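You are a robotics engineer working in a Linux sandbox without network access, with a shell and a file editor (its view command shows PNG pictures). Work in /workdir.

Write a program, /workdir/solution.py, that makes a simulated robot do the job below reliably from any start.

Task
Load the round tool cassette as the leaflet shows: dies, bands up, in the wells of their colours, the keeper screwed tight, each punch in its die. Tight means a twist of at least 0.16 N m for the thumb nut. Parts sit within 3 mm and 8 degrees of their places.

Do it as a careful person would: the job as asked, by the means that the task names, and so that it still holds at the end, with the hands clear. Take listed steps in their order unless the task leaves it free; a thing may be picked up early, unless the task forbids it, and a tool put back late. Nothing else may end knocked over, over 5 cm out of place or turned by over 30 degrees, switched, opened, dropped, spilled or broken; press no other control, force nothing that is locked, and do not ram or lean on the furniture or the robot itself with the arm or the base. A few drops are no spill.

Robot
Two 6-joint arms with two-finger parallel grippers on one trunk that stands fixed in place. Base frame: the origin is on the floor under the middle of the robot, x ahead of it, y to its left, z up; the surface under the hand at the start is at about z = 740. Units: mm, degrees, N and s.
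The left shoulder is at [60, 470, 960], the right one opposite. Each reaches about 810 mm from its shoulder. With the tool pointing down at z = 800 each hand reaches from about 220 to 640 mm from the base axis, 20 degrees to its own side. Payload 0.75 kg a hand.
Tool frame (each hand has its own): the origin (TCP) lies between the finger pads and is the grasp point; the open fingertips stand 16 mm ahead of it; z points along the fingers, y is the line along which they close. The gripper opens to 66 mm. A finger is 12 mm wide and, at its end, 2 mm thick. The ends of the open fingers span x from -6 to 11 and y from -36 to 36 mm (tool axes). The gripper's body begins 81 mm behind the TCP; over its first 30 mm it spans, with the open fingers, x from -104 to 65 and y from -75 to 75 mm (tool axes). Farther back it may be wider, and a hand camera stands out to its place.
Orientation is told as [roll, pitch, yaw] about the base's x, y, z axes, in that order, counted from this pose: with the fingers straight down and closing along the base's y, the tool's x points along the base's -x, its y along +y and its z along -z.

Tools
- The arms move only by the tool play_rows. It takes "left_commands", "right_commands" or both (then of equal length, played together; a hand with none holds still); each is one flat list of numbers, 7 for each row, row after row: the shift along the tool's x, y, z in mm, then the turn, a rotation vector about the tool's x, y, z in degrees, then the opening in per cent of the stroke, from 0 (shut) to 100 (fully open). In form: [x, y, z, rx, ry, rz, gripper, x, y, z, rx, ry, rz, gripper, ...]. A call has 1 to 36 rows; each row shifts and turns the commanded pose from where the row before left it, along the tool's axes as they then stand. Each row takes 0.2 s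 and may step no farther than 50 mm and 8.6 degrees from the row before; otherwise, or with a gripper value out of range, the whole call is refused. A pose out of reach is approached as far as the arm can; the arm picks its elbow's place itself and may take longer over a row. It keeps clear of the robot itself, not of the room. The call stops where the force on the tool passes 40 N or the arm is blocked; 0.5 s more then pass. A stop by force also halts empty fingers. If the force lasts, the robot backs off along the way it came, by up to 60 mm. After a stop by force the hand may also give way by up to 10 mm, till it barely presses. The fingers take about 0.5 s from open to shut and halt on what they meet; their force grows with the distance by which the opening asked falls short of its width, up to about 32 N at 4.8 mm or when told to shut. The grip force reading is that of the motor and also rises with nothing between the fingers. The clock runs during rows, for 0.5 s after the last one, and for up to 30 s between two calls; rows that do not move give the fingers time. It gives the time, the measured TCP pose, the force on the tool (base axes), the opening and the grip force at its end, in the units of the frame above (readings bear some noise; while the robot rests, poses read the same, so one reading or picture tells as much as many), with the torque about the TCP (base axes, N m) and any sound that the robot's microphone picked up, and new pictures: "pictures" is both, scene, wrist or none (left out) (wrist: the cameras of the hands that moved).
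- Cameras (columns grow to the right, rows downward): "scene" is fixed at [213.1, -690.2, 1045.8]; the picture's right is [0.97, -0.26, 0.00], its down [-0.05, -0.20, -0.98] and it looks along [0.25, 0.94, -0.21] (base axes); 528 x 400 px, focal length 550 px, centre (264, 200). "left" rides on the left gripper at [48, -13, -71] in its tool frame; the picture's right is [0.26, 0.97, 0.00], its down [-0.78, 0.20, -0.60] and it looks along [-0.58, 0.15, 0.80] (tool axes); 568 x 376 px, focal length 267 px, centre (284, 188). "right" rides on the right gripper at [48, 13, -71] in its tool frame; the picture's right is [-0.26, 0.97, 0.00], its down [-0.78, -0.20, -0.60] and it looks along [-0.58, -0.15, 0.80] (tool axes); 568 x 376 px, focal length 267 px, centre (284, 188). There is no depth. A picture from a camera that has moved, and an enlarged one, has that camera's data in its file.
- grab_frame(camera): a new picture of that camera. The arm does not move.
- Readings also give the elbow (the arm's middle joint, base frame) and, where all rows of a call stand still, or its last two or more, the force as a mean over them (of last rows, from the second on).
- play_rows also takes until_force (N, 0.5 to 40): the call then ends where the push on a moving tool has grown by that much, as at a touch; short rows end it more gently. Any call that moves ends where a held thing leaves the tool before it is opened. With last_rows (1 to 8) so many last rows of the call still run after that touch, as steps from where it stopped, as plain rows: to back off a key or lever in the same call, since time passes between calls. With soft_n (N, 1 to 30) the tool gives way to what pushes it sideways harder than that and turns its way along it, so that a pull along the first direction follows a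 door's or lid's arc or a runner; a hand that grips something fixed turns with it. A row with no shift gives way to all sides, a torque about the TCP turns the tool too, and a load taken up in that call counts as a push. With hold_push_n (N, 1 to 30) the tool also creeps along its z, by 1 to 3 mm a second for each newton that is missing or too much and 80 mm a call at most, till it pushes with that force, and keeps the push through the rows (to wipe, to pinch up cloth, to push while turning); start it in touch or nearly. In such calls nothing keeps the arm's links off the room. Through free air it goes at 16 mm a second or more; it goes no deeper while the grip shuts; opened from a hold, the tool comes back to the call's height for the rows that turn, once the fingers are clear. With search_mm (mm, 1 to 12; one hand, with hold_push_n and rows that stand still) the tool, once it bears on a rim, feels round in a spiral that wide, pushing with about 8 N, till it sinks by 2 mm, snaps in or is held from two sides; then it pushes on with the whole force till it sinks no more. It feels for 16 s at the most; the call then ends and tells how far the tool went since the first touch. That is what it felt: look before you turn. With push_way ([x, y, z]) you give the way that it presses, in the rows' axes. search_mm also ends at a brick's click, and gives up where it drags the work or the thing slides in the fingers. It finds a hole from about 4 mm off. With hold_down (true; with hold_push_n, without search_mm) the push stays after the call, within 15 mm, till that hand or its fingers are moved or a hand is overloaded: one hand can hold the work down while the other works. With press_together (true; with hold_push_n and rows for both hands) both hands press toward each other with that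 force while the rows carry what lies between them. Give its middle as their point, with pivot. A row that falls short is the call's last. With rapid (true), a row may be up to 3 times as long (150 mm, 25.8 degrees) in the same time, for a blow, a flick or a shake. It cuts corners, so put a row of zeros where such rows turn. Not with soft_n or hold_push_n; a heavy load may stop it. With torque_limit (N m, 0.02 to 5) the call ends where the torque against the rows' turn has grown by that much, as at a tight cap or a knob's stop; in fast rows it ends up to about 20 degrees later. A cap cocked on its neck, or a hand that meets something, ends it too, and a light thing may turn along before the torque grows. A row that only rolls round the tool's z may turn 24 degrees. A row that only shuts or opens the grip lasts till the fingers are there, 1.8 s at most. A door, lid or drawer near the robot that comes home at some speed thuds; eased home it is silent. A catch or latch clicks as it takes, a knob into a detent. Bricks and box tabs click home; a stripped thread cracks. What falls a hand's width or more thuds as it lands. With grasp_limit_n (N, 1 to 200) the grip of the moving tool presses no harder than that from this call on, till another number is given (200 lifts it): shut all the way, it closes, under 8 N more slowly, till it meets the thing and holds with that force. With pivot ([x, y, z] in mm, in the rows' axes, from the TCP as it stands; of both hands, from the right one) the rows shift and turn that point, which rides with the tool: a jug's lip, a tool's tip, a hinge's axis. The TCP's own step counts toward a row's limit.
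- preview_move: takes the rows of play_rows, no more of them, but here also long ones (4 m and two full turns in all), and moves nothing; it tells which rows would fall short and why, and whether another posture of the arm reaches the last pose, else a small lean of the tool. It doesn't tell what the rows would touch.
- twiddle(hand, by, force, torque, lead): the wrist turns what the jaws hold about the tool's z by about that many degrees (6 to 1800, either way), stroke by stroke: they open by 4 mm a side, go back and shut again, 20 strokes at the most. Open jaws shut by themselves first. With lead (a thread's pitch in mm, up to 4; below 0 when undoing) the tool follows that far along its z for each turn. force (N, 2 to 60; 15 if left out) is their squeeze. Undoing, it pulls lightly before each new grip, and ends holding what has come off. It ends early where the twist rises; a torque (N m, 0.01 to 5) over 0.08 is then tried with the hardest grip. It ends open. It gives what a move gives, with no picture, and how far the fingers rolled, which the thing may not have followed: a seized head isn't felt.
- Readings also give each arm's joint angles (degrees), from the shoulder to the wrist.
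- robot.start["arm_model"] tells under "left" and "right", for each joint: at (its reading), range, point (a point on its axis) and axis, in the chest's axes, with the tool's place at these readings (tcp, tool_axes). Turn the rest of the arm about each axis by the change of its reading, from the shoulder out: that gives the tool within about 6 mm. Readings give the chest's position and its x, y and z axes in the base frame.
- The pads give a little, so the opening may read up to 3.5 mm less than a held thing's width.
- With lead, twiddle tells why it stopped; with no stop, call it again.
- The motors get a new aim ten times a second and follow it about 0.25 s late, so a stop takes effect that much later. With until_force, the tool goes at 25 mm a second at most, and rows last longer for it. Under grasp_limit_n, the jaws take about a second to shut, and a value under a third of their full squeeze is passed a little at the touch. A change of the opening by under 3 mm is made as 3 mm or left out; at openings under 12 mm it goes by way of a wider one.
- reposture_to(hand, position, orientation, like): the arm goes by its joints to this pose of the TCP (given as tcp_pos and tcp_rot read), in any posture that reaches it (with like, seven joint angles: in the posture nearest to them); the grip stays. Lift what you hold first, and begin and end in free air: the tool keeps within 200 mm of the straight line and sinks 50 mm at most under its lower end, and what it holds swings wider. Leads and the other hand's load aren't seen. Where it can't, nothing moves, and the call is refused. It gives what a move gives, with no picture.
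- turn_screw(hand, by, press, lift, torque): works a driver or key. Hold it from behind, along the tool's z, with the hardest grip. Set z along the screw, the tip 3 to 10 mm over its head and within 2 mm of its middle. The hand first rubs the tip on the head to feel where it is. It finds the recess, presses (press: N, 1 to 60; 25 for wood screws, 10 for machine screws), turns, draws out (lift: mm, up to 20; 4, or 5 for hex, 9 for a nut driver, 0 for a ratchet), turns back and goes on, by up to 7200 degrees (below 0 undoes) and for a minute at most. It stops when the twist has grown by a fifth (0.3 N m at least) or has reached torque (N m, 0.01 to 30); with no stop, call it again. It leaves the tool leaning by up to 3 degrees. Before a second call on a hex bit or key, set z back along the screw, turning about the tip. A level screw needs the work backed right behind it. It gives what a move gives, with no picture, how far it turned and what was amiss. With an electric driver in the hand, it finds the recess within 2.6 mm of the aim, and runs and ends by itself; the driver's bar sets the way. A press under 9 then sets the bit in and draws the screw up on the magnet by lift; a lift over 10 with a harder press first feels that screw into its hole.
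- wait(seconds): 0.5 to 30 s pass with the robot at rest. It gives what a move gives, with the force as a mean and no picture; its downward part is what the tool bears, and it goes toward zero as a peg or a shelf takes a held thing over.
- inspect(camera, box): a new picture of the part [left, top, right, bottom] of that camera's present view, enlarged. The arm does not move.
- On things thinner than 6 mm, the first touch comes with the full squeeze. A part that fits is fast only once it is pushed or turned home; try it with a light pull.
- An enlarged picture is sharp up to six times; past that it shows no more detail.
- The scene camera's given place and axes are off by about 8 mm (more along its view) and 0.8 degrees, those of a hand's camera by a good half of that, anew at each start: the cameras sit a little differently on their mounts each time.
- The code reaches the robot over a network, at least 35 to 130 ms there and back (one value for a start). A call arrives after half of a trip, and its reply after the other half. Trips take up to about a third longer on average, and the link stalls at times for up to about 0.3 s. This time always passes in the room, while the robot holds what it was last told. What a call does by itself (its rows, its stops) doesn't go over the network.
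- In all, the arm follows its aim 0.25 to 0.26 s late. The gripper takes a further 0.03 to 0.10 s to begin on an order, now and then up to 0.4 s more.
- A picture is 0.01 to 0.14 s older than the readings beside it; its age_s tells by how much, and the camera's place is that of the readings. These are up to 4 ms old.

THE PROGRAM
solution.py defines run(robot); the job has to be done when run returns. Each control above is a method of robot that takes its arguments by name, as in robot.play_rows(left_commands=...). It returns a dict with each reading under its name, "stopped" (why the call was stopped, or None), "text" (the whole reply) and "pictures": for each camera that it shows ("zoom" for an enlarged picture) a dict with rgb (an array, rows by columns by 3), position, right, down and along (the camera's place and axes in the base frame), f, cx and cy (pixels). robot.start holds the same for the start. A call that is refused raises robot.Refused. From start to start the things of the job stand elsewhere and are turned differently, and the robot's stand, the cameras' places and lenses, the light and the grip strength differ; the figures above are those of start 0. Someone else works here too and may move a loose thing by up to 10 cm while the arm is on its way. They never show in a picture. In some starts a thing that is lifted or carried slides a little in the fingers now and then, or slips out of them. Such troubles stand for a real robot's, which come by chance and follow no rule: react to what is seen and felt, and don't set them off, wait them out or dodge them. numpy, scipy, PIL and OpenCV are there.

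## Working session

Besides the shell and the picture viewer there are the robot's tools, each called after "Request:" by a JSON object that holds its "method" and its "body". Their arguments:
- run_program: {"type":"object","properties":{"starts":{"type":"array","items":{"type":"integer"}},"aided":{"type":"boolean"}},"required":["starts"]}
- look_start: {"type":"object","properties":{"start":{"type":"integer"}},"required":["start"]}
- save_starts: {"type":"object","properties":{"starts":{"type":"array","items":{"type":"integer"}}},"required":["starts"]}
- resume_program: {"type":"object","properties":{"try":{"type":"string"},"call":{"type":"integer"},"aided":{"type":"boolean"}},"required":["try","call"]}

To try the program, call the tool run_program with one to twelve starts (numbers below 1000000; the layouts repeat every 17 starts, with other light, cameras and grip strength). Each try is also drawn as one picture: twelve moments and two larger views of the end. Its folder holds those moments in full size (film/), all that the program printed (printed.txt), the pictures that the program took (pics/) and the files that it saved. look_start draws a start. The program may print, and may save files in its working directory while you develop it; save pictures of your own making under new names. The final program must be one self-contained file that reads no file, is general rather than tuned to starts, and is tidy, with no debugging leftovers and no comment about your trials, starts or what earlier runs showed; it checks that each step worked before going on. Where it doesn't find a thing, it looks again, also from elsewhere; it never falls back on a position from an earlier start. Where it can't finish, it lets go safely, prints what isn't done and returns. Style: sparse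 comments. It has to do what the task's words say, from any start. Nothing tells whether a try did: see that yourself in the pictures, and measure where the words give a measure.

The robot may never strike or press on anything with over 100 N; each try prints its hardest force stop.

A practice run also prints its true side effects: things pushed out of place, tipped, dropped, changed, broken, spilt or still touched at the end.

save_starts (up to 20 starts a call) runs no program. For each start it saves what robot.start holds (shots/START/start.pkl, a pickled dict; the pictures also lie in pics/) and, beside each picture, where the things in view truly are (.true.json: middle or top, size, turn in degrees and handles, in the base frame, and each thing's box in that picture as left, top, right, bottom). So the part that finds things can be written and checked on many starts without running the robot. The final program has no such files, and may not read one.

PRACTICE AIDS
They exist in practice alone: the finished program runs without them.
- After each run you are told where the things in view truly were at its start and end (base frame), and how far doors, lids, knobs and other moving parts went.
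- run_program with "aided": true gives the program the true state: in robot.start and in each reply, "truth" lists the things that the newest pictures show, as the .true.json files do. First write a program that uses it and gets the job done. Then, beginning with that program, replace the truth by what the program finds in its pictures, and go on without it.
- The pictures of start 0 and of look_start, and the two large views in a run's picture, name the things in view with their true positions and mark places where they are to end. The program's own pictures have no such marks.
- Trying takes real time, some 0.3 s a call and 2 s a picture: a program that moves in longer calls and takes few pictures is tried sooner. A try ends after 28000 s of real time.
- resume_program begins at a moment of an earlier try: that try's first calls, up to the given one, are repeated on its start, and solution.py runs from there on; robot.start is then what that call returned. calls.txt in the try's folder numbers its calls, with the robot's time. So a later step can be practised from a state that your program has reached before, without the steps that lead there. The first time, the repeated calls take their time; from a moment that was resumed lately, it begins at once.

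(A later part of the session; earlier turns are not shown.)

```bash
cd /workdir && cat src/d_parts.py src/e_world.py src/f_bench.py
```

```text
# ---------------------------------------------------------------- the parts

WELLS = {'red': 90.0, 'yellow': 210.0, 'blue': 330.0}
WELL_RING, BASE_TOP, POST_TOP, STUD_TOP = 33.0, 18.0, 46.0, 58.0
TIP_LENGTH = 16.0
TIP_WIDTH = {'red': 14.0, 'yellow': 13.0, 'blue': 7.0}


def base_shape():
    s = Shape()
    s.solid(59.9, 0, BASE_TOP - 0.8)
    s.solid(7.5, BASE_TOP, POST_TOP - 0.8)
    s.solid(3.7, POST_TOP, STUD_TOP - 0.8)
    for colour, angle in WELLS.items():
        at = WELL_RING * heading(angle)
        s.circle(22.4, BASE_TOP, colour, 1, at)
        s.circle(18.43, BASE_TOP, colour, -1, at)
    s.circle(59.2, BASE_TOP, weight=0.5)
    s.circle(3.0, STUD_TOP, weight=0.5)
    return s


def die_shape(colour):
    s = Shape()
    s.solid(17.0, 1.0, 25.0)
    s.circle(17.05, 15.0, colour, 1)
    s.circle(17.05, 23.1, colour, -1)
    s.circle(16.0, 26.0)
    s.circle(17.0, 25.0, weight=0.5)
    s.circle(17.0, 1.0, weight=0.5)
    s.circle(16.0, 0.0)
    if colour == 'yellow':
        s.hexagon(15.4, 26.0)
    else:
        s.circle(TIP_WIDTH[colour] / 2 + 1.22, 26.0)
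    s.flank(17.05, 15.0, 23.0, colour)
    s.flank(17.0, 1.0, 15.0, weight=0.5)
    return s


def punch_shape(colour):
    s = Shape()
    r = TIP_WIDTH[colour] / 2
    s.solid(9.0, TIP_LENGTH + 0.4, 61.0)
    s.solid(r, 0.3, TIP_LENGTH + 0.4)
    s.circle(9.05, 46.0, colour, 1)
    s.circle(9.05, 58.1, colour, -1)
    s.circle(8.0, 62.0)
    s.circle(9.0, 61.0, weight=0.5)
    s.circle(9.0, TIP_LENGTH + 0.4)
    s.flank(9.05, 46.0, 58.0, colour)
    s.flank(9.0, TIP_LENGTH, 46.0)
    if colour != 'yellow':
        s.circle(r, 0.3)
        s.flank(r, 0.5, TIP_LENGTH)
    return s


def hexagon_tip_shape():
    s = Shape()
    s.solids = punch_shape('yellow').solids
    s.hexagon(TIP_WIDTH['yellow'], 0.0)
    for angle in range(0, 360, 60):
        corner = heading(angle) * TIP_WIDTH['yellow'] / math.sqrt(3)
        s.line(corner, corner + TIP_LENGTH * EZ)
    return s


def keeper_shape(holes=True):
    s = Shape()
    s.solid(49.0, 0.5, 4.3, bores=[(WELL_RING * heading(angle)[:2], 10.0) for angle in WELLS.values()])
    s.solid(13.0, 4.3, 16.3)
    s.circle(48.4, 5.0, weight=0.5)
    s.circle(49.0, 4.3)
    s.circle(49.0, 0.5, weight=0.5)
    s.circle(12.3, 17.0)
    s.circle(13.0, 5.0, weight=0.5)
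    s.flank(13.0, 5.0, 16.0)
    if holes:
        s.hexagon(15.8, 17.0)
        for angle in WELLS.values():
            s.circle(11.1, 5.0, at=WELL_RING * heading(angle))
    return s


def nut_shape():
    s = Shape()
    s.solid(15.0, 6.0, 15.3)
    s.solid(8.0, 0.3, 6.0)
    s.circle(15.25, 6.0, 'brass', weight=0.5)
    s.circle(14.37, 16.0)
    s.circle(5.28, 16.0)
    s.circle(8.0, 0.3)
    s.flank(15.25, 6.0, 15.0, 'brass')
    return s


def stand_shape():
    s = Shape()
    for x in range(-48, 49, 24):
        s.solid(25.0, 0.0, 23.0, (x, 0))
    top = [(73, -28, 24), (73, 28, 24), (-73, 28, 24), (-73, -28, 24)]
    for a, b in zip(top, top[1:] + top[:1]):
        s.line(a, b, 'brass')
    for x, r in ((-45, 7.7), (0, 8.2), (45, 4.2)):
        s.circle(r, 24.0, 'dark', at=(x, 0), weight=0.5)
    return s


def finger_corners(gap, grow=0.0):
    """Corners of both fingers in the tool frame, level by level from the tip."""
    levels = [(15.2, -1.3, 8.5, 0.0, 1.8), (-7.0, -8.5, 13.0, 1.8, 11.8), (-24.0, -15.0, 19.0, 3.5, 21.0),
              (-47.0, -27.0, 28.0, 5.5, 29.0), (-62.0, -22.0, 22.0, 6.0, 29.0)]
    return [np.array([[(x, side * (gap / 2 + y), z + grow) for x in (back - grow, front + grow)
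                       for y in (inner - grow, outer + grow)] for z, back, front, inner, outer in levels])
            for side in (1, -1)]


def finger_hulls(gap):
    return [Hull(corners.reshape(-1, 3)) for corners in finger_corners(gap, 0.8)]


def fingers_shape(gap):
    s = Shape()
    rim = np.array([(12.8, 11.58, -7.0), (8.45, 1.62, 15.04), (8.45, 0.03, 15.04),
                    (-1.25, -0.13, 14.68), (-14.05, 3.44, -21.0)]) + gap / 2 * EY
    for points in (rim, (rim * (1, -1, 1))[::-1]):
            s.line(a, b, 'dark')
    return s


# ---------------------------------------------------------------- the table

TABLE, LEAFLET, TRUNK_FRONT, TRUNK_TOP = 740.0, 570.0, 165.0, 890.0
PAD = np.array([3.0, 0.0, 10.0])


def pitch_of(T):
    return round(math.degrees(math.acos(np.clip(T[2, 2], -1, 1))) / 90) * 90


class Part:
    """A thing that is lost, loose on the table, held, seated in the base, or askew: at rest in any other way.

    Its frame stands on its foot, with z along its axis."""

    # radius, height, height and width of the grip, height of its foot in the cassette, of its mouth
    SIZES = {'base': (60.0, 58.0, 52.0, 8.0, 0.0, 0.0), 'die': (17.0, 26.0, 17.5, 34.0, 6.0, 18.0),
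             'keeper': (49.0, 17.0, 13.0, 26.0, 32.0, 46.0), 'nut': (15.0, 16.0, 9.0, 30.0, 49.0, 58.0),
             'punch': (9.0, 62.0, 48.0, 18.0, 16.0, 32.0), 'stand': (78.0, 24.0, 0.0, 0.0, 0.0, 0.0)}

    def __init__(self, belief, kind, shape, colour=None):
        self.belief, self.kind, self.shape, self.colour = belief, kind, shape, colour
        self.name = f'{colour} {kind}' if colour else kind
        self.radius, self.height, self.hold, self.width, self.seat_z, self.mouth_z = self.SIZES[kind]
        self.period = {'base': 360.0, 'keeper': 120.0, 'stand': 360.0}.get(kind, 60.0 if colour == 'yellow' else 0.0)
        self.size = math.hypot(self.radius, self.height / 2)
        self.pad = PAD - (2.5 * EX if kind == 'nut' else 0)
        self.relay_cost = 6.0 if kind == 'punch' else 2.5
        # how far it may be left to sink into its seat by itself
        self.drop = 4.5 if kind == 'die' else 0.0
        self.state, self.last, self.doubted = 'lost', None, False
        self.pitch, self.turn, self.askew = 0, 0.0, None

    def grip_height(self, T):
        return self.hold if pitch_of(T) == 0 else self.height / 2

    def rest(self, pitch):
        """How the part lies on the table: upright (0), on its side (90) or on its head (180)."""
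        lift = {0: 0.0, 90: self.radius, 180: self.height}[abs(pitch)]
        return pose(rot(EY * pitch), lift * EZ)

    def model(self, place):
        return pose(rot(EZ * place[3]), place[:3]) @ self.rest(self.pitch)

    @property
    def T(self):
        return self.askew if self.state == 'askew' else self.model(self.belief[self.name])

    @property
    def middle(self):
        return apply(self.T, self.height / 2 * EZ)

    def put(self, at, yaw, pitch, sigma, turn_sigma=60.0):
        self.pitch, self.state = pitch, 'loose'
        self.belief.reset(self.name, [at[0], at[1], TABLE, yaw], [sigma, sigma, 1.0, turn_sigma])

    def lose(self, near):
        self.state, self.last = 'lost', near

    def blocks(self, T=None):
        """Rounded boxes that cover it: x, y, yaw, half length, half width, radius, top."""
        T = self.T if T is None else T
        if self.kind == 'stand':
            return [(T[0, 3], T[1, 3], bearing(T[:3, 0]), 73.0, 28.0, 2.0, T[2, 3] + self.height)]
        if abs(T[2, 2]) < 0.5:
            x, y, z = apply(T, self.height / 2 * EZ)
            return [(x, y, bearing(T[:3, 2]), self.height / 2, self.radius, 0.0, z + self.radius)]
        ends = [(r, apply(T, [(x, y, low - 0.8), (x, y, high + 0.8)])) for x, y, r, low, high, _ in self.shape.solids]
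        return [(*end[0, :2], 0.0, 0.0, 0.0, r, end[:, 2].max()) for r, end in ends]

    def skin(self):
        return np.array([r * heading(a) + z * EZ for _, _, r, low, high, _ in self.shape.solids
                         for z in (low, high) for a in np.arange(0, 360, 360 // int(4 + r / 2))])


def hand_skin(gap):
    """Points all over the underside of the hand, in the tool frame."""
    points = []
    for corners in finger_corners(gap):
        corners = np.concatenate([corners, (corners[:, :2] + corners[:, 2:]) / 2], axis=1)
        for low, high, n in zip(corners, corners[1:], (4, 2, 2, 1)):
            points += [low + (high - low) * k / n for k in range(n)]
    for back, front, side, z in ((-25, 22, 77, -78), (35, 62, 27, -69), (35, 65, 27, -92), (-106, -40, 27, -93),
                                 (-108, -106, 27, -148)):
        x, y = np.meshgrid(np.linspace(back, front, 2 + (front - back) // 25), np.linspace(-side, side, side // 7 + 1))
        points.append(np.c_[x.ravel(), y.ravel(), np.full(x.size, z)])
    return np.vstack(points)


def clearance(poses, points, blocks, wall):
    """For each pose and point, the distance to the table, the leaning leaflet, the trunk and the blocks."""
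    X = (points @ np.swapaxes(poses[..., :3, :3], -1, -2) + poses[..., None, :3, 3]).astype(np.float32)
    x, y, z = X[..., 0], X[..., 1], X[..., 2]
    gap = np.minimum(z - TABLE, 0.9 * (wall + 0.45 * (z - TABLE) - x))
    gap = np.minimum(gap, np.maximum(x - TRUNK_FRONT, z - TRUNK_TOP))
    low, high = X.reshape(-1, 3).min(0) - 30, X.reshape(-1, 3).max(0) + 30
    for bx, by, yaw, length, width, radius, top in blocks:
        span = length + width + radius
        if top < low[2] or bx + span < low[0] or bx - span > high[0] or by + span < low[1] or by - span > high[1]:
            continue
        c, s = np.float32(heading(yaw)[:2])
        dx, dy = x - np.float32(bx), y - np.float32(by)
        along, across = np.abs(c * dx + s * dy) - np.float32(length), np.abs(c * dy - s * dx) - np.float32(width)
        aside = np.hypot(np.maximum(along, 0), np.maximum(across, 0)) - np.float32(radius + 2.5)
        gap = np.minimum(gap, np.maximum(aside, z - np.float32(top)))
    return gap


def above(T, height):
    """A pose higher up, and so far back that a leaning hand still sees where it is going."""
    y = T[..., :3, 1]
    ahead = unit(np.cross(y, EZ))
    lean = np.arcsin(np.clip(-T[..., 2, 0], -1, 1))
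    return shifted(T, height * (np.cross(ahead, y) - ahead * np.tan(np.maximum(lean - 0.25, 0))[..., None]))


# ---------------------------------------------------------------- seeing and moving

class Bench:
    """The two arms, the parts, and the ways to look at them and to move among them."""

    def __init__(self, robot):
        self.robot, self.belief = robot, Belief()
        self.arms = [Arm(robot, side, self.belief) for side in ('left', 'right')]
        part = lambda *args: Part(self.belief, *args)
        self.base, self.stand = part('base', base_shape()), part('stand', stand_shape())
        self.keeper, self.nut = part('keeper', keeper_shape()), part('nut', nut_shape())
        self.dies = {c: part('die', die_shape(c), c) for c in WELLS}
        self.punches = {c: part('punch', punch_shape(c), c) for c in ('yellow', 'red', 'blue')}
        self.loading = [*self.dies.values(), self.keeper, self.nut, *self.punches.values()]
        self.parts = [self.base, self.stand, *self.loading]
        self.wall = LEAFLET

    def seat(self, part, turn=None):
        """The part's place in the frame of the base."""
        at = WELL_RING * heading(WELLS[part.colour]) if part.colour else np.zeros(3)
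        return pose(rot(EZ * (part.turn if turn is None else turn)), at + part.seat_z * EZ)

    def where(self, part):
        return self.base.T @ self.seat(part) if part.state == 'seated' else part.T

    def summit(self):
        """How high the base stands with all that sits in it."""
        return max([STUD_TOP] + [part.seat_z + part.height for part in self.loading if part.state == 'seated'])

    def shape_of(self, part):
        """The base is seen together with what sits in it."""
        if part is not self.base:
            return part.shape
        shape = base_shape()
        for p in self.loading:
            if p.state == 'seated':
                shape.add(keeper_shape(holes=False) if p is self.keeper else p.shape, self.seat(p))
        return shape

    def blocks(self, *without):
        return [block for part in self.parts if part.state not in ('lost', 'held') and part not in without
                for block in part.blocks(self.where(part))]

    def sight(self, view, part):
        """Tell the view which known things may hide this part."""
        arm = view.arm
        others = [p for p in self.parts if p is not part
                  and (p.state in ('loose', 'askew') or (p.state == 'seated' and part is not self.base))]
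        view.blockers = [(inv(arm.eye()), finger) for finger in finger_hulls(arm.gap)]
        view.blockers += [(inv(view.T) @ self.where(p), p.shape) for p in others]
        if arm.load and arm.load is not part:
            view.blockers.append((inv(arm.eye()) @ arm.grasp, arm.load.shape))
        return view

    def find_camera(self, arm, view):
        """Where the camera sits on the hand, from how it sees the fingers."""
        model = lambda errors: inv(arm.eye(errors))
        prior, cov = self.belief.predict([arm.side], model)
        reach = 3 * math.sqrt(cov[0, 0] + cov[1, 1]) + 1
        C, info, score = locate(view, fingers_shape(arm.gap), prior, cov, reach, 4 * cov + 0.03 * np.eye(6))
        if score > 0.4:
            self.belief.update([arm.side], model, C, noise_of(info, C))
        log('camera', arm.side, round(score, 2), self.belief[arm.side][6:12])

    def in_camera(self, arm, part):
        model = lambda errors, place: inv(arm.tool(errors=errors) @ arm.eye(errors)) @ part.model(place)
        return [arm.side, part.name], model

    def match(self, view, part, reach):
        """Fit the part near where it is expected: its pose, the information and the score of the fit."""
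        names, model = self.in_camera(view.arm, part)
        prior, cov = self.belief.predict(names, model)
        shape, freedom = self.shape_of(part), 4 * cov + np.diag(np.square([5, 5, 3, 0.7, 0.7, 4]))
        C, info, score = locate(self.sight(view, part), shape, prior, cov, reach, freedom)
        if not part.period or part.pitch or part.kind == 'punch':
            return C, info, score
        doubt = math.sqrt(cov[5, 5])
        T = spin(view, shape, C, min(part.period, 30 + 5 * doubt))
        turned = refine(view, shape, T, T, freedom, 0.8)
        if doubt > 25:
            self.belief.x[self.belief.slots[part.name][3]] += untwist(inv(prior) @ turned[0])[5]
        return turned if doubt > 25 or turned[2] > score + (0.02 if doubt > 3 else 0.06) else (C, info, score)

    def accept(self, view, part, C, info, score):
        """Tell the filter about a good fit. A part that has moved must not upset what is known of the arm."""
        names, model = self.in_camera(view.arm, part)
        prior, cov = self.belief.predict(names, model)
        miss, odd = untwist(inv(C) @ prior), surprise(prior, cov, C, info)
        log('fit', part.name, part.pitch, round(score, 2), 'miss', miss, 'surprise', round(odd, 1))
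        dump(view, self.shape_of(part), C)
        if score < 0.42:
            return False
        if odd > 4.5:
            self.belief.loosen(part.name, [norm(miss[:3]), norm(miss[:3]), 0, norm(miss[3:])])
            odd = surprise(*self.belief.predict(names, model), C, info)
        if odd > 9:
            return False
        self.belief.update(names, model, C, noise_of(info, C) * max(1, odd / 3.5) ** 2)
        return True

    def observe(self, arm, part, slack=5.0):
        """Look closely at the part where it should be. Gives the view if it is there."""
        cov = self.belief.predict(*self.in_camera(arm, part))[1]
        reach = min(3 * math.sqrt(np.linalg.eigvalsh(cov[:3, :3])[-1]) + slack, 45.0)
        view = arm.look(part.middle, part.size + reach)
        return arm.own(view) if self.accept(view, part, *self.match(view, part, reach)) else None

    def fit_tilted(self, view, part, prior, about, cov, tilts):
        """Fit a part that may have tipped about the pose `about` (its own frame)."""
        best = locate(view, part.shape, prior, cov, 6.0, cov)
        if best[2] < 0.55:
            starts = [slide(view, part.shape, prior @ about @ pose(rot(tilt)) @ inv(about), 14)[0] for tilt in tilts]
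            other = max((refine(view, part.shape, T, T, 9 * cov, 2.0) for T in starts), key=lambda fit: fit[2])
            best = other if other[2] > best[2] + 0.04 else best
        dump(view, part.shape, best[0])
        return best[0], best[2]

    def judge(self, part, T):
        """Note a part that was seen at T as seated or as askew."""
        off = untwist(inv(self.base.T @ self.seat(part)) @ T)
        turn = wrap(off[5], part.period) if part.period else 0.0
        fits = norm(off[:2]) < 2.8 and abs(off[2]) < (1.8 if part is self.nut else 2.5) and norm(off[3:5]) < 5
        log('judge', part.name, off, fits)
        if fits and part is self.dies['yellow']:
            part.turn += turn
        level = unit(np.cross(T[:3, 2], EZ)) if not part.period and abs(T[2, 2]) < 0.99 else T[:3, 1]
        part.state, part.askew = 'seated' if fits else 'askew', pose(swing(T[:3, 1], level) @ T[:3, :3], T[:3, 3])

    def check(self, view, part):
        """Measure how a part that is seated or askew really sits. It is lost if it isn't there."""
        prior = self.where(part)
        cov = np.diag(np.square([0.7, 0.7, 2.5, 1.5, 1.5, 5] if part.state == 'seated' else [2, 2, 3, 4, 4, 5]))
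        tilts = [0 * EZ] + [14 * heading(a) for a in range(0, 360, 60)]
        about = pose(None, part.height / 2 * EZ)
        C, score = self.fit_tilted(self.sight(view, part), part, inv(view.T) @ prior, about, cov, tilts)
        log('check', part.name, round(score, 2), untwist(inv(prior) @ view.T @ C))
        if score < 0.4:
            part.lose(prior[:3, 3])
            raise Blocked(f'the {part.name} is not seen where it was left')
        self.judge(part, view.T @ C)

    def weigh_up(self, arm):
        """Measure how the held part sits in the fingers. False if it can't be made out."""
        part = arm.load
        view = self.sight(arm.look(apply(arm.tool() @ arm.grasp, part.height / 2 * EZ), part.size + 9), part)
        about = pose(arm.grasp[:3, :3].T, apply(inv(arm.grasp), part.pad))
        ways = np.array([untwist(about @ twist(0.01 * way) @ inv(about)) / 0.01 for way in np.diag([3, 0.6, 3, 1, 6, 1])])
        cov = ways.T @ ways + np.diag([0, 0, 0, 0, 0, 4.0])
        C, score = self.fit_tilted(view, part, inv(arm.eye()) @ arm.grasp, about, cov, [EY * a for a in range(-32, 33, 8)])
        log('held', part.name, round(score, 2), untwist(inv(inv(arm.eye()) @ arm.grasp) @ C), 'gap', arm.gap)
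        if score > 0.42:
            arm.grasp = arm.eye() @ C
        return score > 0.42

    def find_flats(self, arm):
        """Measure how the hexagon tip of the held punch is turned."""
        view = self.sight(arm.look(apply(arm.tool() @ arm.grasp, 8 * EZ), 17), arm.load)
        shape, prior = hexagon_tip_shape(), inv(arm.eye()) @ arm.grasp
        C = spin(view, shape, prior, 60)
        C, _, score = refine(view, shape, C, C, np.diag(np.square([0.4, 0.4, 0.6, 0.05, 0.05, 6])), 0.8)
        log('flats', round(score, 2), untwist(inv(prior) @ C))
        dump(view, shape, C)
        if score > 0.3:
            arm.grasp = arm.grasp @ pose(rot(EZ * wrap(untwist(inv(prior) @ C)[5], 60)))

    def park(self, arm):
        home = pose(hand_axes(-25 * arm.sign, 0), (270, 440 * arm.sign, 1090))
        if norm((arm.tool() - home)[:3, 3]) > 50:
            self.fly(arm, home)

    def travel(self, arm, goal):
        self.park(next(other for other in self.arms if other is not arm))
        self.fly(arm, goal)

    def fly(self, arm, goal):
        """Rise clear, swing over by the joints and come down to the goal."""
        skin = np.vstack([hand_skin(arm.gap), apply(arm.grasp, arm.load.skin())]) if arm.load else hand_skin(arm.gap)
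        blocks, now, best = self.blocks(), arm.tool(), None
        least = 72 - min((skin @ T[2, :3]).min() for T in (now, goal))
        for level in [0] * (norm((goal - now)[:2, 3]) < 60) + [least + more for more in (0, 25, 60, 110, 170)]:
            ends = []
            for T in (now, goal):
                rise = max(TABLE + level - T[2, 3], 0)
                inward = unit((arm.chain.shoulder - T[:3, 3]) * (1, 1, 0))
                tops = [shifted(T, rise * EZ + k * rise * inward) for k in (0, 0.15, 0.4, 0.8)]
                ends.append(next((top for top in tops if arm.joints(top)[2] > min(22, arm.joints(T)[2] - 0.1)), tops[-1]))
            path = arm.sweep(np.array([arm.q] + [arm.joints(T) for T in (*ends, goal)]))
            poses = np.array([now] + [arm.tool(q) for q in path])
            gaps = clearance(poses, skin, blocks, self.wall).min(1)
            wanted = [gap - 3 + 0.2 * np.linalg.norm(poses[:, :3, 3] - T[:3, 3], axis=1)
                      for gap, T in ((gaps[0], now), (gaps[-1], goal))]
            room = (gaps - np.minimum(np.minimum(*wanted), 22)).min()
            if best is None or room > best[0]:
                best = room, path
            if room >= 0:
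                break
        log('travel', arm.side, goal[:3, 3], 'level', round(level), 'room', round(best[0], 1), 'rows', len(best[1]))
        arm.follow(best[1], rest=2)
```

```bash
cd /workdir && cat src/g_find.py src/g_plan.py src/rec.py exp.py src/exp*.py 2>/dev/null; cat build.sh; ls
```

```text
# ---------------------------------------------------------------- finding the parts

class Finder:
    """Looks over the table for the parts whose places are not known."""

    # a part's coloured patch: its height, how far off its middle may lie, its least and greatest size
    PATCHES = {'die': (19, 22, 8, 900), 'punch': (52, 14, 8, 600), 'nut': (13, 12, 60, 1400), 'stand': (18, 45, 1500, 2e4)}

    def __init__(self, bench):
        self.bench = bench

    def lost(self):
        return [part for part in self.bench.parts if part.state == 'lost']

    def ways(self, part):
        """The ways in which the part may lie: (yaw, pitch)."""
        if part.kind in ('base', 'stand', 'keeper'):
            return [(yaw, 0) for yaw in range(0, int(part.period), 10)]
        return [(0, 0), (0, 180)] + [(yaw, 90) for yaw in range(0, 360, 12)]

    def cues(self, view, part):
        """Pixels at which the part may show, the point of the part that they would be, and how nearly."""
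        if part.kind == 'keeper' or (part.kind == 'base' and self.bench.keeper.state == 'seated'):
            x, y = np.meshgrid(np.arange(200, 700, 50.0), np.arange(-400, 480, 50.0))
            points = np.c_[x.ravel(), y.ravel(), np.full(x.size, TABLE)]
            if part.kind == 'base':
                points = points[np.linalg.norm((points - part.last)[:, :2], axis=1) < 140]
            uv = view.project(points)
            return [(pixel, np.zeros(3), 30) for pixel in uv[view.inside(uv, -10)]]
        if part.kind == 'base':
            return [(pixel, WELL_RING * heading(angle) + BASE_TOP * EZ, 24)
                    for colour, angle in WELLS.items() for pixel in view.patches(colour, 60, 2500)]
        height, reach, *sizes = self.PATCHES[part.kind]
        pixels = view.patches(part.colour or {'nut': 'brass', 'stand': 'wood'}[part.kind], *sizes)
        clear = self.bench.sight(view, part).open_to(apply(inv(view.T), view.on_level(pixels, TABLE + 12)))
        return [(pixel, height * EZ, reach) for pixel in pixels[clear]]

    def free(self, view, part, at):
        """Whether the part could stand at this place, and near enough to be made out."""
        blocks = [block[:6] + (2 * TABLE,) for p in self.bench.parts if p.state == 'loose' and p is not part
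                  for block in p.blocks()]
        return (170 < at[0] < 720 and -450 < at[1] < 520 and norm((at - view.T[:3, 3])[:2]) < 340
                and clearance(np.eye(4), at[None] * (1, 1, 0) + TABLE * EZ, blocks, 1e4)[0] > -1
                and self.credible(view, part, at))

    def credible(self, view, part, at):
        """False for a drawing on the leaflet, and for a place where the part could not be taken."""
        if part.doubted and norm((at - part.last)[:2]) < 35:
            return False
        base = self.bench.base
        over_base = base.state != 'lost' and norm((at - base.middle)[:2]) < base.radius + 10
        return at[0] < LEAFLET + 10 or over_base or view.on_mat(at, min(part.radius, 50))

    def distinct(self, view, part, C, share):
        """Whether this share of a small part is in view, and its colour shows where it should."""
        if part.radius > 40:
            return True
        edges = Edges(view, part.shape, C, 5)
        if len(edges.X) < share * len(part.shape.outline(inv(C)[:3, 3])[0]):
            return False
        within = edges.uv + 0.9 * view.f / C[2, 3] * edges.normal
        shows = has_colour(view.colours(within), part.colour or 'brass')[edges.tinted]
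        log('distinct', part.name, shows.sum(), len(shows))
        return shows.sum() > 0.18 * len(shows) + 2

    def guesses(self, view, part, cue, shape, ways):
        """How well the part matches at the cue in each way: (score, place, yaw, pitch), the best first."""
        (pixel, point, reach), found = cue, []
        for yaw, pitch in ways:
            T = pose(rot(EZ * yaw), TABLE * EZ) @ part.rest(pitch)
            level = apply(T, point)
            T = shifted(T, view.on_level(pixel, level[2]) - level)
            if self.free(view, part, apply(T, point * EZ)):
                C, score = slide(view, shape, inv(view.T) @ T, reach)
                middle = apply(T, point)
                at = T[:3, 3] + view.on_level(view.pixel(apply(C, point)), middle[2]) - middle
                found.append((score, at, yaw, pitch))
        return sorted(found, key=lambda guess: -guess[0])

    def confirm(self, arm, part, point, reach, at):
        """Take a close picture of a likely place and fit the part in each way that it may lie."""
        bench = self.bench
        view = arm.look(at, part.radius + part.height * (0.9 if part.kind == 'punch' else 0.4) + 10 + norm(point[:2]))
        guesses = self.guesses(view, part, (view.project(at), point, reach), bench.shape_of(part), self.ways(part))
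        tried = [g for pitch in (0, 90, 180) for g in [g for g in guesses if g[3] == pitch][:2] if g[0] > 0.6 * guesses[0][0]]
        fits = []
        for _, place, yaw, pitch in tried:
            part.put(place, yaw, pitch, 20.0, 10.0 if pitch == 90 or not part.colour else 60.0)
            fit = bench.match(view, part, 5.0)
            fits.append((fit[2] - 0.1 * (pitch != 0), fit, bench.belief[part.name], pitch))
        if fits:
            score, fit, place, pitch = max(fits, key=lambda fit: fit[0])
            log('confirm', part.name, [(round(float(f[1][2]), 2), f[3]) for f in fits], place)
            part.put(place, place[3], pitch, 20.0, 15.0)
            if score > 0.5 and self.distinct(view, part, fit[0], 0.72) and bench.accept(view, part, *fit):
                return
            dump(view, bench.shape_of(part), fit[0])
        part.state = 'lost'

    def rummage(self, arm, part, at):
        """Fit a part that has fallen and may lean or lie on something, in any way at all, near this point."""
        bench = self.bench
        view = bench.sight(arm.look(at, part.radius + part.height + 12), part)
        if part is bench.keeper:
            shape, point, step, steepest = keeper_shape(holes=False), 10 * EZ, 12, 40
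        else:
            shape, point, step, steepest = part.shape, self.PATCHES[part.kind][0] * EZ, 13 if part.kind == 'punch' else 20, 181
        tilts = [tilt * heading(a) for tilt in range(0, steepest, step)
                 for a in np.linspace(0, 360, 1 + int(360 * math.sin(math.radians(tilt)) / step), endpoint=False)]
        starts = [pose(rot(tilt), view.on_level(view.project(at), TABLE + level) - rot(tilt) @ point)
                  for tilt in tilts for level in (25, 60)]
        ranked = sorted((slide(view, shape, inv(view.T) @ T, 24) for T in starts), key=lambda fit: -fit[1])
        freedom, fits = np.diag(np.square([8, 8, 8, 10, 10, 5])), []
        for C, _ in ranked[:12]:
            C = refine(view, shape, C, C, freedom, 2.5)[0]
            C = spin(view, part.shape, C, part.period) if part.period else C
            fits.append(refine(view, part.shape, C, C, freedom, 1.0))
        C, _, score = max(fits, key=lambda fit: fit[2])
        lowest = apply(view.T @ C, part.skin())[:, 2].min() - TABLE
        rests = clearance(view.T @ C, part.skin(), bench.blocks(), 1e4).min() < 7
        log('rummage', part.name, round(score, 2), untwist(view.T @ C), round(lowest, 1), rests)
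        dump(view, part.shape, C)
        if (score > 0.52 and lowest > -4 and rests and self.distinct(view, part, C, 0.3)
                and self.credible(view, part, apply(view.T @ C, part.height / 2 * EZ))):
            bench.judge(part, view.T @ C)

    def fallen(self, view, part, likely):
        """Points at which a part may show that has gone from its last place."""
        bench = self.bench
        if part.last is None or part not in bench.loading or bench.base.state == 'lost':
            return []
        if part is bench.keeper:
            pixels = [view.project(bench.base.T[:3, 3] + 45 * EZ), view.project(np.r_[part.last[:2], TABLE + 30]), *likely]
        else:
            known = [p for p in bench.parts if p.state == 'loose' and p is not bench.base]
            pixels = [pixel for pixel in view.patches(part.colour or 'brass', 25, 2500)
                      if all(norm(view.on_level(pixel, p.middle[2]) - p.middle) > p.size for p in known)]
        points = [view.on_level(pixel, TABLE + 40) for pixel in pixels if view.inside(pixel, 25)]
        near = [at for at in points if norm((at - view.T[:3, 3])[:2]) < 240 and at[0] < bench.wall + 40]
        return sorted(near, key=lambda at: norm(at - part.last))[:3]

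    def scan(self, view, thorough):
        bench, arm = self.bench, view.arm
        for part in self.lost():
            view = arm.own(view)
            shape, ways = bench.shape_of(part), self.ways(part)
            if part is bench.keeper:
                shape, ways = keeper_shape(holes=False), ways[:1]
            ranked = [(*best[0], cue) for cue in self.cues(view, part)
                      for best in [self.guesses(view, part, cue, shape, ways)] if best]
            likely = []
            for score, place, yaw, pitch, (_, point, reach) in sorted(ranked, key=lambda guess: -guess[0]):
                at = place + rot(EZ * yaw) @ part.rest(pitch)[:3, :3] @ point
                if score > 0.36 and all(norm(place - other[0]) > 20 for other in likely):
                    likely.append((place, point, reach, view.project(at), at[2]))
            for _, point, reach, pixel, level in likely[:3]:
                if part.state == 'lost':
                    self.confirm(arm, part, point, reach, view.on_level(pixel, level))
            for at in self.fallen(arm.own(view), part, [entry[3] for entry in likely[:3]]):
                if thorough and part.state == 'lost':
                    self.rummage(arm, part, at)

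    def viewpoints(self):
        """A hand, poses for it of which the first that it reaches will do, and whether to look for askew parts too."""
        left, right = self.bench.arms
        lasts = [part.last for part in self.lost() if part.last is not None]
        for thorough, last in itertools.product((False, True), lasts):
            arm = min(self.bench.arms, key=lambda a: norm(a.chain.shoulder - last) + 150 * (a.load is not None))
            outward = bearing(last - arm.chain.shoulder)
            for turn, aside in ((0, 0), (45, 40), (-45, 40), (0, -90)):
                at = np.r_[last[:2], TABLE + 20] + aside * heading(outward + 2 * turn)
                axes = [hand_axes(outward + turn * k, lean) for lean in range(0, 41, 10) for k in (1, 0.4)]
                yield arm, [pose(R, at - R @ (-25, 0, 165)) for R in axes], thorough
        for shift in (0, 110, -110):
            rows = [(250 + abs(shift) / 3, 0), (380 - abs(shift) / 3, 5), (470, 15 + abs(shift) / 10)]
            for arm, y, order in ((left, 220 + shift, rows), (right, -130 - shift, rows[::-1])):
                for x, lean in order:
                    yield arm, [pose(hand_axes(0, lean + more), (x, y, TABLE + 210)) for more in (0, 10, 20, 30)], True

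    def survey(self, wanted):
        """Look from one place after another, first where lost parts were last, till the wanted ones are found."""
        for arm, poses, thorough in self.viewpoints():
            if all(part.state != 'lost' for part in wanted):
                return
            T = next((T for T in poses if arm.reaches(T)), None)
            if T is not None:
                arm.opening = arm.opening if arm.load else arm.STROKE
                self.bench.travel(arm, T)
                self.scan(arm.look(), thorough)


# ---------------------------------------------------------------- choosing grips

# a grip is told by its slant against the part's axis and its yaw about that axis
SLANTS, YAWS = np.arange(-180, 180, 5), np.arange(-180, 180, 10)
GRIP_AXES = np.array([[hand_axes(yaw, slant) for yaw in YAWS] for slant in SLANTS])
# ways to take a part: the opening to spare, how much higher to grip, how far the fingers may graze, the penalty
TAKES = [(22, 0.0, 0.0, 0.0), (11, 0.0, 0.0, 1.0), (11, 3.5, 0.0, 4.0), (8, 3.5, 4.0, 30.0)]
UPRIGHT_REACH = 578.0


class Planner:
    """Finds the hand and grip that bring a part to its seat, by way of the table if need be."""

    def __init__(self, bench):
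        self.bench, self.known, self.missed = bench, {}, []

    def strain(self, arm, poses, gap, blocks, rise):
        """How awkward it is to come down to each pose; infinite where it can't be done."""
        flat = poses.reshape(-1, 4, 4)
        cost = np.full(len(flat), np.inf)
        ok = (flat[:, 2, 2] < -0.45) & (flat[:, 2, 0] < 0.8) & (np.abs(flat[:, 2, 1]) < 0.3)
        ok[ok] = arm.reaches(flat[ok]) & arm.reaches(above(flat[ok], rise))
        if ok.any():
            T, skin = flat[ok], hand_skin(gap)
            lever = np.linalg.norm((skin - PAD)[:, ::2], axis=1) + 5
            way = np.array([T, shifted(T, 18 * EZ), above(T, 25), above(T, rise)])
            room = (clearance(way, skin, blocks, self.bench.wall) / lever).min(axis=(0, 2))
            q, lean = arm.joints(T), np.degrees(np.arcsin(np.clip(-T[:, 2, 0], -1, 1)))
            terms = [lean / 28, np.minimum(lean, 0) / 25, T[:, 2, 1] / 0.1, np.maximum(48 - q[:, 2], 0) / 14, q[:, 3] / 55,
                     np.maximum(32 - q[:, 4], 0) / 10, q[:, 5] / 130, np.maximum(0.2 - room, 0) / 0.09]
            cost[ok] = np.where(room > 0.05, np.square(terms).sum(0), np.inf)
        return cost.reshape(poses.shape[:-2])

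    def grips(self, part, T, height):
        """The tool's pose for each grip on the part at T, taken at this height along its axis."""
        poses = np.zeros(GRIP_AXES.shape[:2] + (4, 4))
        poses[..., :3, :3], poses[..., 3, 3] = GRIP_AXES, 1
        poses[..., :3, 3] = height * EZ - GRIP_AXES @ part.pad
        return T @ poses

    def seating(self, arm, part, height):
        """The strain of seating the part, for each grip."""
        bench = self.bench
        T = shifted(bench.base.T @ bench.seat(part, 0.0), part.drop * EZ)
        cost = 1.5 * self.strain(arm, self.grips(part, T, height), part.width + 9, bench.blocks(part), 60)
        if part is bench.nut:
            cost[SLANTS != 0] = np.inf
        if part.period:
            cost = np.maximum(cost, np.maximum(np.roll(cost, 1, 1), np.roll(cost, -1, 1)) - 1)
        cost = np.min([np.roll(cost, k, 1) for k in range(0, 36, int(part.period or 10) // 10)], axis=0)
        return cost.max(1, keepdims=True) if part.kind == 'punch' else cost

    def spots(self, part):
        """Free places on the table that suit both hands, the best first."""
        x, y = np.meshgrid(np.arange(270, 481, 15.0), np.arange(-150, 301, 15.0))
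        points = np.c_[x.ravel(), y.ravel(), np.full(x.size, TABLE + 200)]
        blocks = [block[:6] + (2 * TABLE,) for block in self.bench.blocks(part)]
        free = clearance(np.eye(4), points, blocks, 1e4) - part.radius
        far = [np.linalg.norm(points[:, :2] - arm.chain.shoulder[:2], axis=1) for arm in self.bench.arms]
        spots = []
        for weight in (1.0, 0.15, 0.0):
            cost = (np.maximum(far[0] - 530, 0) + weight * np.maximum(far[1] - 530, 0)) / 40 + np.maximum(85 - free, 0) / 15
            cost += np.linalg.norm(points[:, :2] - (340, 30), axis=1) / 400
            for spot in spots:
                cost[np.linalg.norm(points[:, :2] - spot, axis=1) < 50] = np.inf
            spots.append(points[np.where(free > 22, cost, np.inf).argmin(), :2])
        return spots

    def places(self, part):
        """All poses in which the part could be set down, the upright ones first."""
        spots = self.spots(part)
        ways = [(spot, 0, 0) for spot in spots] + [(spot, 90, yaw) for spot in spots for yaw in range(0, 360, 30)]
        return [pose(rot(EZ * yaw), (*spot, TABLE)) @ part.rest(pitch) for spot, pitch, yaw in ways]

    def anyhow(self, arm):
        """Poses just over the table for the held part as it hangs from an upright hand."""
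        poses = []
        for spot in self.spots(arm.load):
            tool = pose(hand_axes(bearing(spot - arm.chain.shoulder[:2]), 0), (*spot, TABLE))
            skin = np.vstack([hand_skin(arm.gap), apply(arm.grasp, arm.load.skin())])
            poses.append(shifted(tool @ arm.grasp, skin[:, 2].max() * EZ))
        return poses

    def resting(self, arm, part, n, height):
        """The least strain of each slant with the part in its n-th place on the table."""
        key = 'resting', arm.side, n, height
            grips = self.grips(part, self.known['places'][n], height)
            self.known[key] = self.strain(arm, grips, part.width + 16, self.bench.blocks(part), 60).min(1, keepdims=True)

    def onward(self, arm, part, height, hops):
        """For each grip: the least strain still to come, and the number of the place to rest the part in, if any."""
        key = 'onward', arm.side, height, hops
            best = self.seating(arm, part, height) + 0 * YAWS
            choice = np.full(best.shape, -1)
            for n, T in enumerate(self.known['places'] if hops else ()):
                again = part.grip_height(T)
                after = min((self.resting(other, part, n, again) + self.onward(other, part, again, hops - 1)[0]).min()
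                            for other in self.bench.arms)
                total = self.resting(arm, part, n, height) + part.relay_cost + after
                best, choice = np.minimum(best, total), np.where(total < best, n, choice)
            self.known[key] = best, choice

    def pick(self, part):
        """The hand, its pose and opening for taking the part, and where to rest it (None: straight to its seat)."""
        place, options = self.bench.where(part), []
        places = self.places(part)[:15 if pitch_of(place) else 3]
        self.known = {'places': places}
        blocks = self.bench.blocks(part) if part.state == 'askew' else self.bench.blocks()
        for spare, higher, leeway, penalty in TAKES:
            if any(option[0] < penalty for option in options):
                break
            height = part.grip_height(place) + higher * round(place[2, 2])
            grips = self.grips(part, place, height)
            lower = [block[:5] + (block[5] - leeway, block[6] - leeway) for block in blocks]
            for arm in self.bench.arms:
                rest, choice = self.onward(arm, part, height, 2)
                total = self.strain(arm, shifted(grips, leeway / 2 * EZ), part.width + spare, lower, 60) + rest + penalty
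                for T in (T for other, T in self.missed if other is arm):
                    total += 15 * np.exp(-np.square((grips - T) / (0.6, 0.6, 0.6, 30)).sum((-2, -1)))
                best = np.unravel_index(total.argmin(), total.shape)
                options.append((total[best], arm, grips[best], part.width + spare, choice[best]))
        total, arm, T, opening, choice = min(options, key=lambda option: option[0])
        if not np.isfinite(total):
            raise Blocked(f'no hand can bring the {part.name} to its place')
        log('plan', part.name, arm.side, 'cost', round(total, 1), 'lean', round(math.degrees(math.asin(-T[2, 0]))), 'yaw', round(bearing(np.cross(T[:3, 1], EZ))), 'open', opening, 'rest', None if choice < 0 else (places[choice][:3, 3], pitch_of(places[choice])))
        return arm, T, opening, None if choice < 0 else places[choice]

    def hold(self, part, slant):
        """The hand and its pose for a grip, up to this slant, on a part that stays where it sits."""
        grips = self.grips(part, self.bench.base.T @ self.bench.seat(part), part.hold)[np.abs(SLANTS) <= slant]
        costs = [self.strain(arm, grips, part.width + 12, self.bench.blocks(), 60) for arm in self.bench.arms]
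        if not np.isfinite(np.min(costs)):
            raise Blocked(f'no hand can hold the {part.name} where it sits')
        side, *best = np.unravel_index(np.argmin(costs), np.shape(costs))
        return self.bench.arms[side], grips[tuple(best)]

    def berth(self):
        """How to shift the base so that a hand can stand upright over it; None if it may stay."""
        bench = self.bench
        at = bench.base.T[:3, 3]
        far = lambda p: min(norm((p - arm.chain.shoulder)[:2]) for arm in bench.arms)
        if far(at) < UPRIGHT_REACH:
            return None
        blocks = [b[:6] + (2 * TABLE,) for b in bench.blocks(bench.base, *bench.dies.values(), bench.keeper)]
        gaps = lambda d: clearance(np.eye(4), at + 99 * EZ + np.linspace(0, 1, 9)[:, None] * d, blocks, 1e4) - bench.base.radius
        shifts = [length * heading(a) for length in range(20, 131, 5) for a in range(0, 360, 10)]
        shifts = [d for d in shifts if far(at + d) < UPRIGHT_REACH - 8 and gaps(d).min() > min(gaps(d)[0] - 0.5, 6)]
        if not shifts:
            raise Blocked('there is no room to bring the base nearer')
        return min(shifts, key=lambda d: norm(d) + 0.8 * far(at + d))

    def put(self, arm, places):
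        """Of these poses for the held part, the number of the one that strains least; None if none will do."""
        cost = self.strain(arm, np.array(places) @ inv(arm.grasp), arm.load.width + 9, self.bench.blocks(), 45)
        return int(cost.argmin()) if np.isfinite(cost.min()) else None


import pickle, time
np.set_printoptions(precision=2, suppress=True, linewidth=200)
LOG = open('log.txt', 'w'); DUMPS = [0]; REC = [None]
def log(*a):
    print(f'[{REC[0].n if REC[0] else 0} {REC[0].clock if REC[0] else 0:.0f}s]', *a, file=LOG, flush=True)
def dump(view, shape, C):
    im = np.clip(view.rgb, 0, 255).astype(np.uint8)[..., ::-1].copy()
    X = shape.outline(inv(C)[:3, 3])[0]; Y = apply(C, X)
    for u, o in zip(view.pixel(Y), view.open_to(Y)):
        if np.abs(u).max() < 3000: cv2.circle(im, (int((u[0] - .5) * 16), int((u[1] - .5) * 16)), 16, (0, 255, 0) if o else (255, 0, 255), -1, cv2.LINE_AA, 4)
    DUMPS[0] += 1; cv2.imwrite(f'fit_{REC[0].n:03d}_{DUMPS[0]:03d}.jpg', im)
class Recorder:
    def __init__(s, robot):
        s._r = robot; s.start = robot.start; s.Refused = robot.Refused; s.f = open('log.pkl', 'wb'); s.n = 0; REC[0] = s; s.truth = {}; s.clock = 0
        s.put('start', {}, robot.start)
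    def put(s, name, kw, r):
        r = dict(r); s.clock = r.get('clock', s.clock)
        for t in r.get('truth') or (): s.truth[t['name']] = t
        if r.get('pictures'):
            r['pictures'] = {k: dict(v, rgb=cv2.imencode('.png', np.ascontiguousarray(v['rgb']))[1]) for k, v in r['pictures'].items()}
        pickle.dump((name, kw, r), s.f); s.f.flush()
    def __getattr__(s, name):
        def call(**kw):
            r = getattr(s._r, name)(**kw); s.n += 1; s.put(name, kw, r); return r
        return call
def truth_name(p, T):
    for n in T:
        if (p.kind in n.split()[-1:] or (p.kind == 'keeper' and 'keeper' in n)) and (not p.colour or p.colour in n): return n
def from_truth(b, robot):
    for p in b.parts:
        n = truth_name(p, robot.truth)
        if n and robot.truth[n]['tilt'] < 10: p.put(robot.truth[n]['centre'], robot.truth[n]['yaw'], 0, 3.0, 3.0)


def save_state(b):
    d = dict(belief=b.belief.__dict__, start={k: v for k, v in b.robot.start.items() if k != 'truth'}, truth=b.robot.truth, n=b.robot.n,
             arms=[{k: (v.name if k == 'load' and v else v) for k, v in a.__dict__.items() if k not in ('robot', 'belief', 'chain', 'reply')} for a in b.arms],
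             tight=b.tight, felt=b.felt, wall=b.wall, parts=[{k: v for k, v in p.__dict__.items() if k not in ('belief', 'shape')} for p in b.parts])
    pickle.dump(d, open(f'state_{b.robot.n:03d}.pkl', 'wb')); log('state saved')
def load_state(robot, path):
    d = pickle.load(open(path, 'rb')); now = robot.start; robot.start = d['start']; robot.n = d['n']; robot.truth = d['truth']
    b = Job(robot); b.tight, b.wall = d.get('tight', False), d.get('wall', 570); b.belief.__dict__.update(d['belief']); b.felt = d.get('felt', 0.0)
    for p, s in zip(b.parts, d['parts']): p.__dict__.update({k: s[k] for k in ('pitch', 'turn', 'state', 'last', 'askew')})
    for a, s in zip(b.arms, d['arms']):
        a.__dict__.update(s); a.load = next((p for p in b.parts if p.name == s['load']), None)
    return b
def tell(b, *parts):
    for p in parts:
        t = b.robot.truth.get(truth_name(p, b.robot.truth)); T = b.where(p) if p.state not in ('lost', 'held') else np.eye(4)
        log('TRUTH', p.name, *([t['centre'], t['yaw'], t['tilt']] if t else []), '| believed', p.state, p.pitch, apply(T, p.height / 2 * EZ), round(bearing(T[:3, 2 if p.pitch == 90 else 0])))
def text(r):
    return ' | '.join(l for l in r['text'].split('\n') if not any(k in l for k in ('chest', 'elbow', 'joint angles', 'joints allow')))




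def run(robot):
    job = Job(Recorder(robot))
    job.attempt(job.begin)
    job.load()
    job.finish()
#!/bin/sh
cd /workdir; cat src/a_geom.py src/b_arm.py src/c_vision.py src/d_parts.py src/e_world.py src/f_bench.py $(ls src/[g-q]_*.py 2>/dev/null) src/rec.py ${1:-exp.py} > solution.py; python3 -m py_compile solution.py; rm -rf __pycache__
build.sh
dev.py
ed.py
exp.py
exp1.py
exp2.py
exp3.py
fits.py
lg.py
mont.py
pics
plot.py
replay.py
runs
shots
solution.py
src
start0
sv.py
t1.py
t10.py
t11.py
t12.py
t13.py
t14.py
t15.py
t16.py
t17.py
t18.py
t19.py
t2.py
t20.py
t21.py
t22.py
t23.py
t24.py
t25.py
t26.py
t27.py
t28.py
t3.py
t30.py
t31.py
t32.py
t33.py
t34.py
t35.py
t36.py
t4.py
t5.py
t6.py
t7.py
t8.py
t9.py
tmp
```

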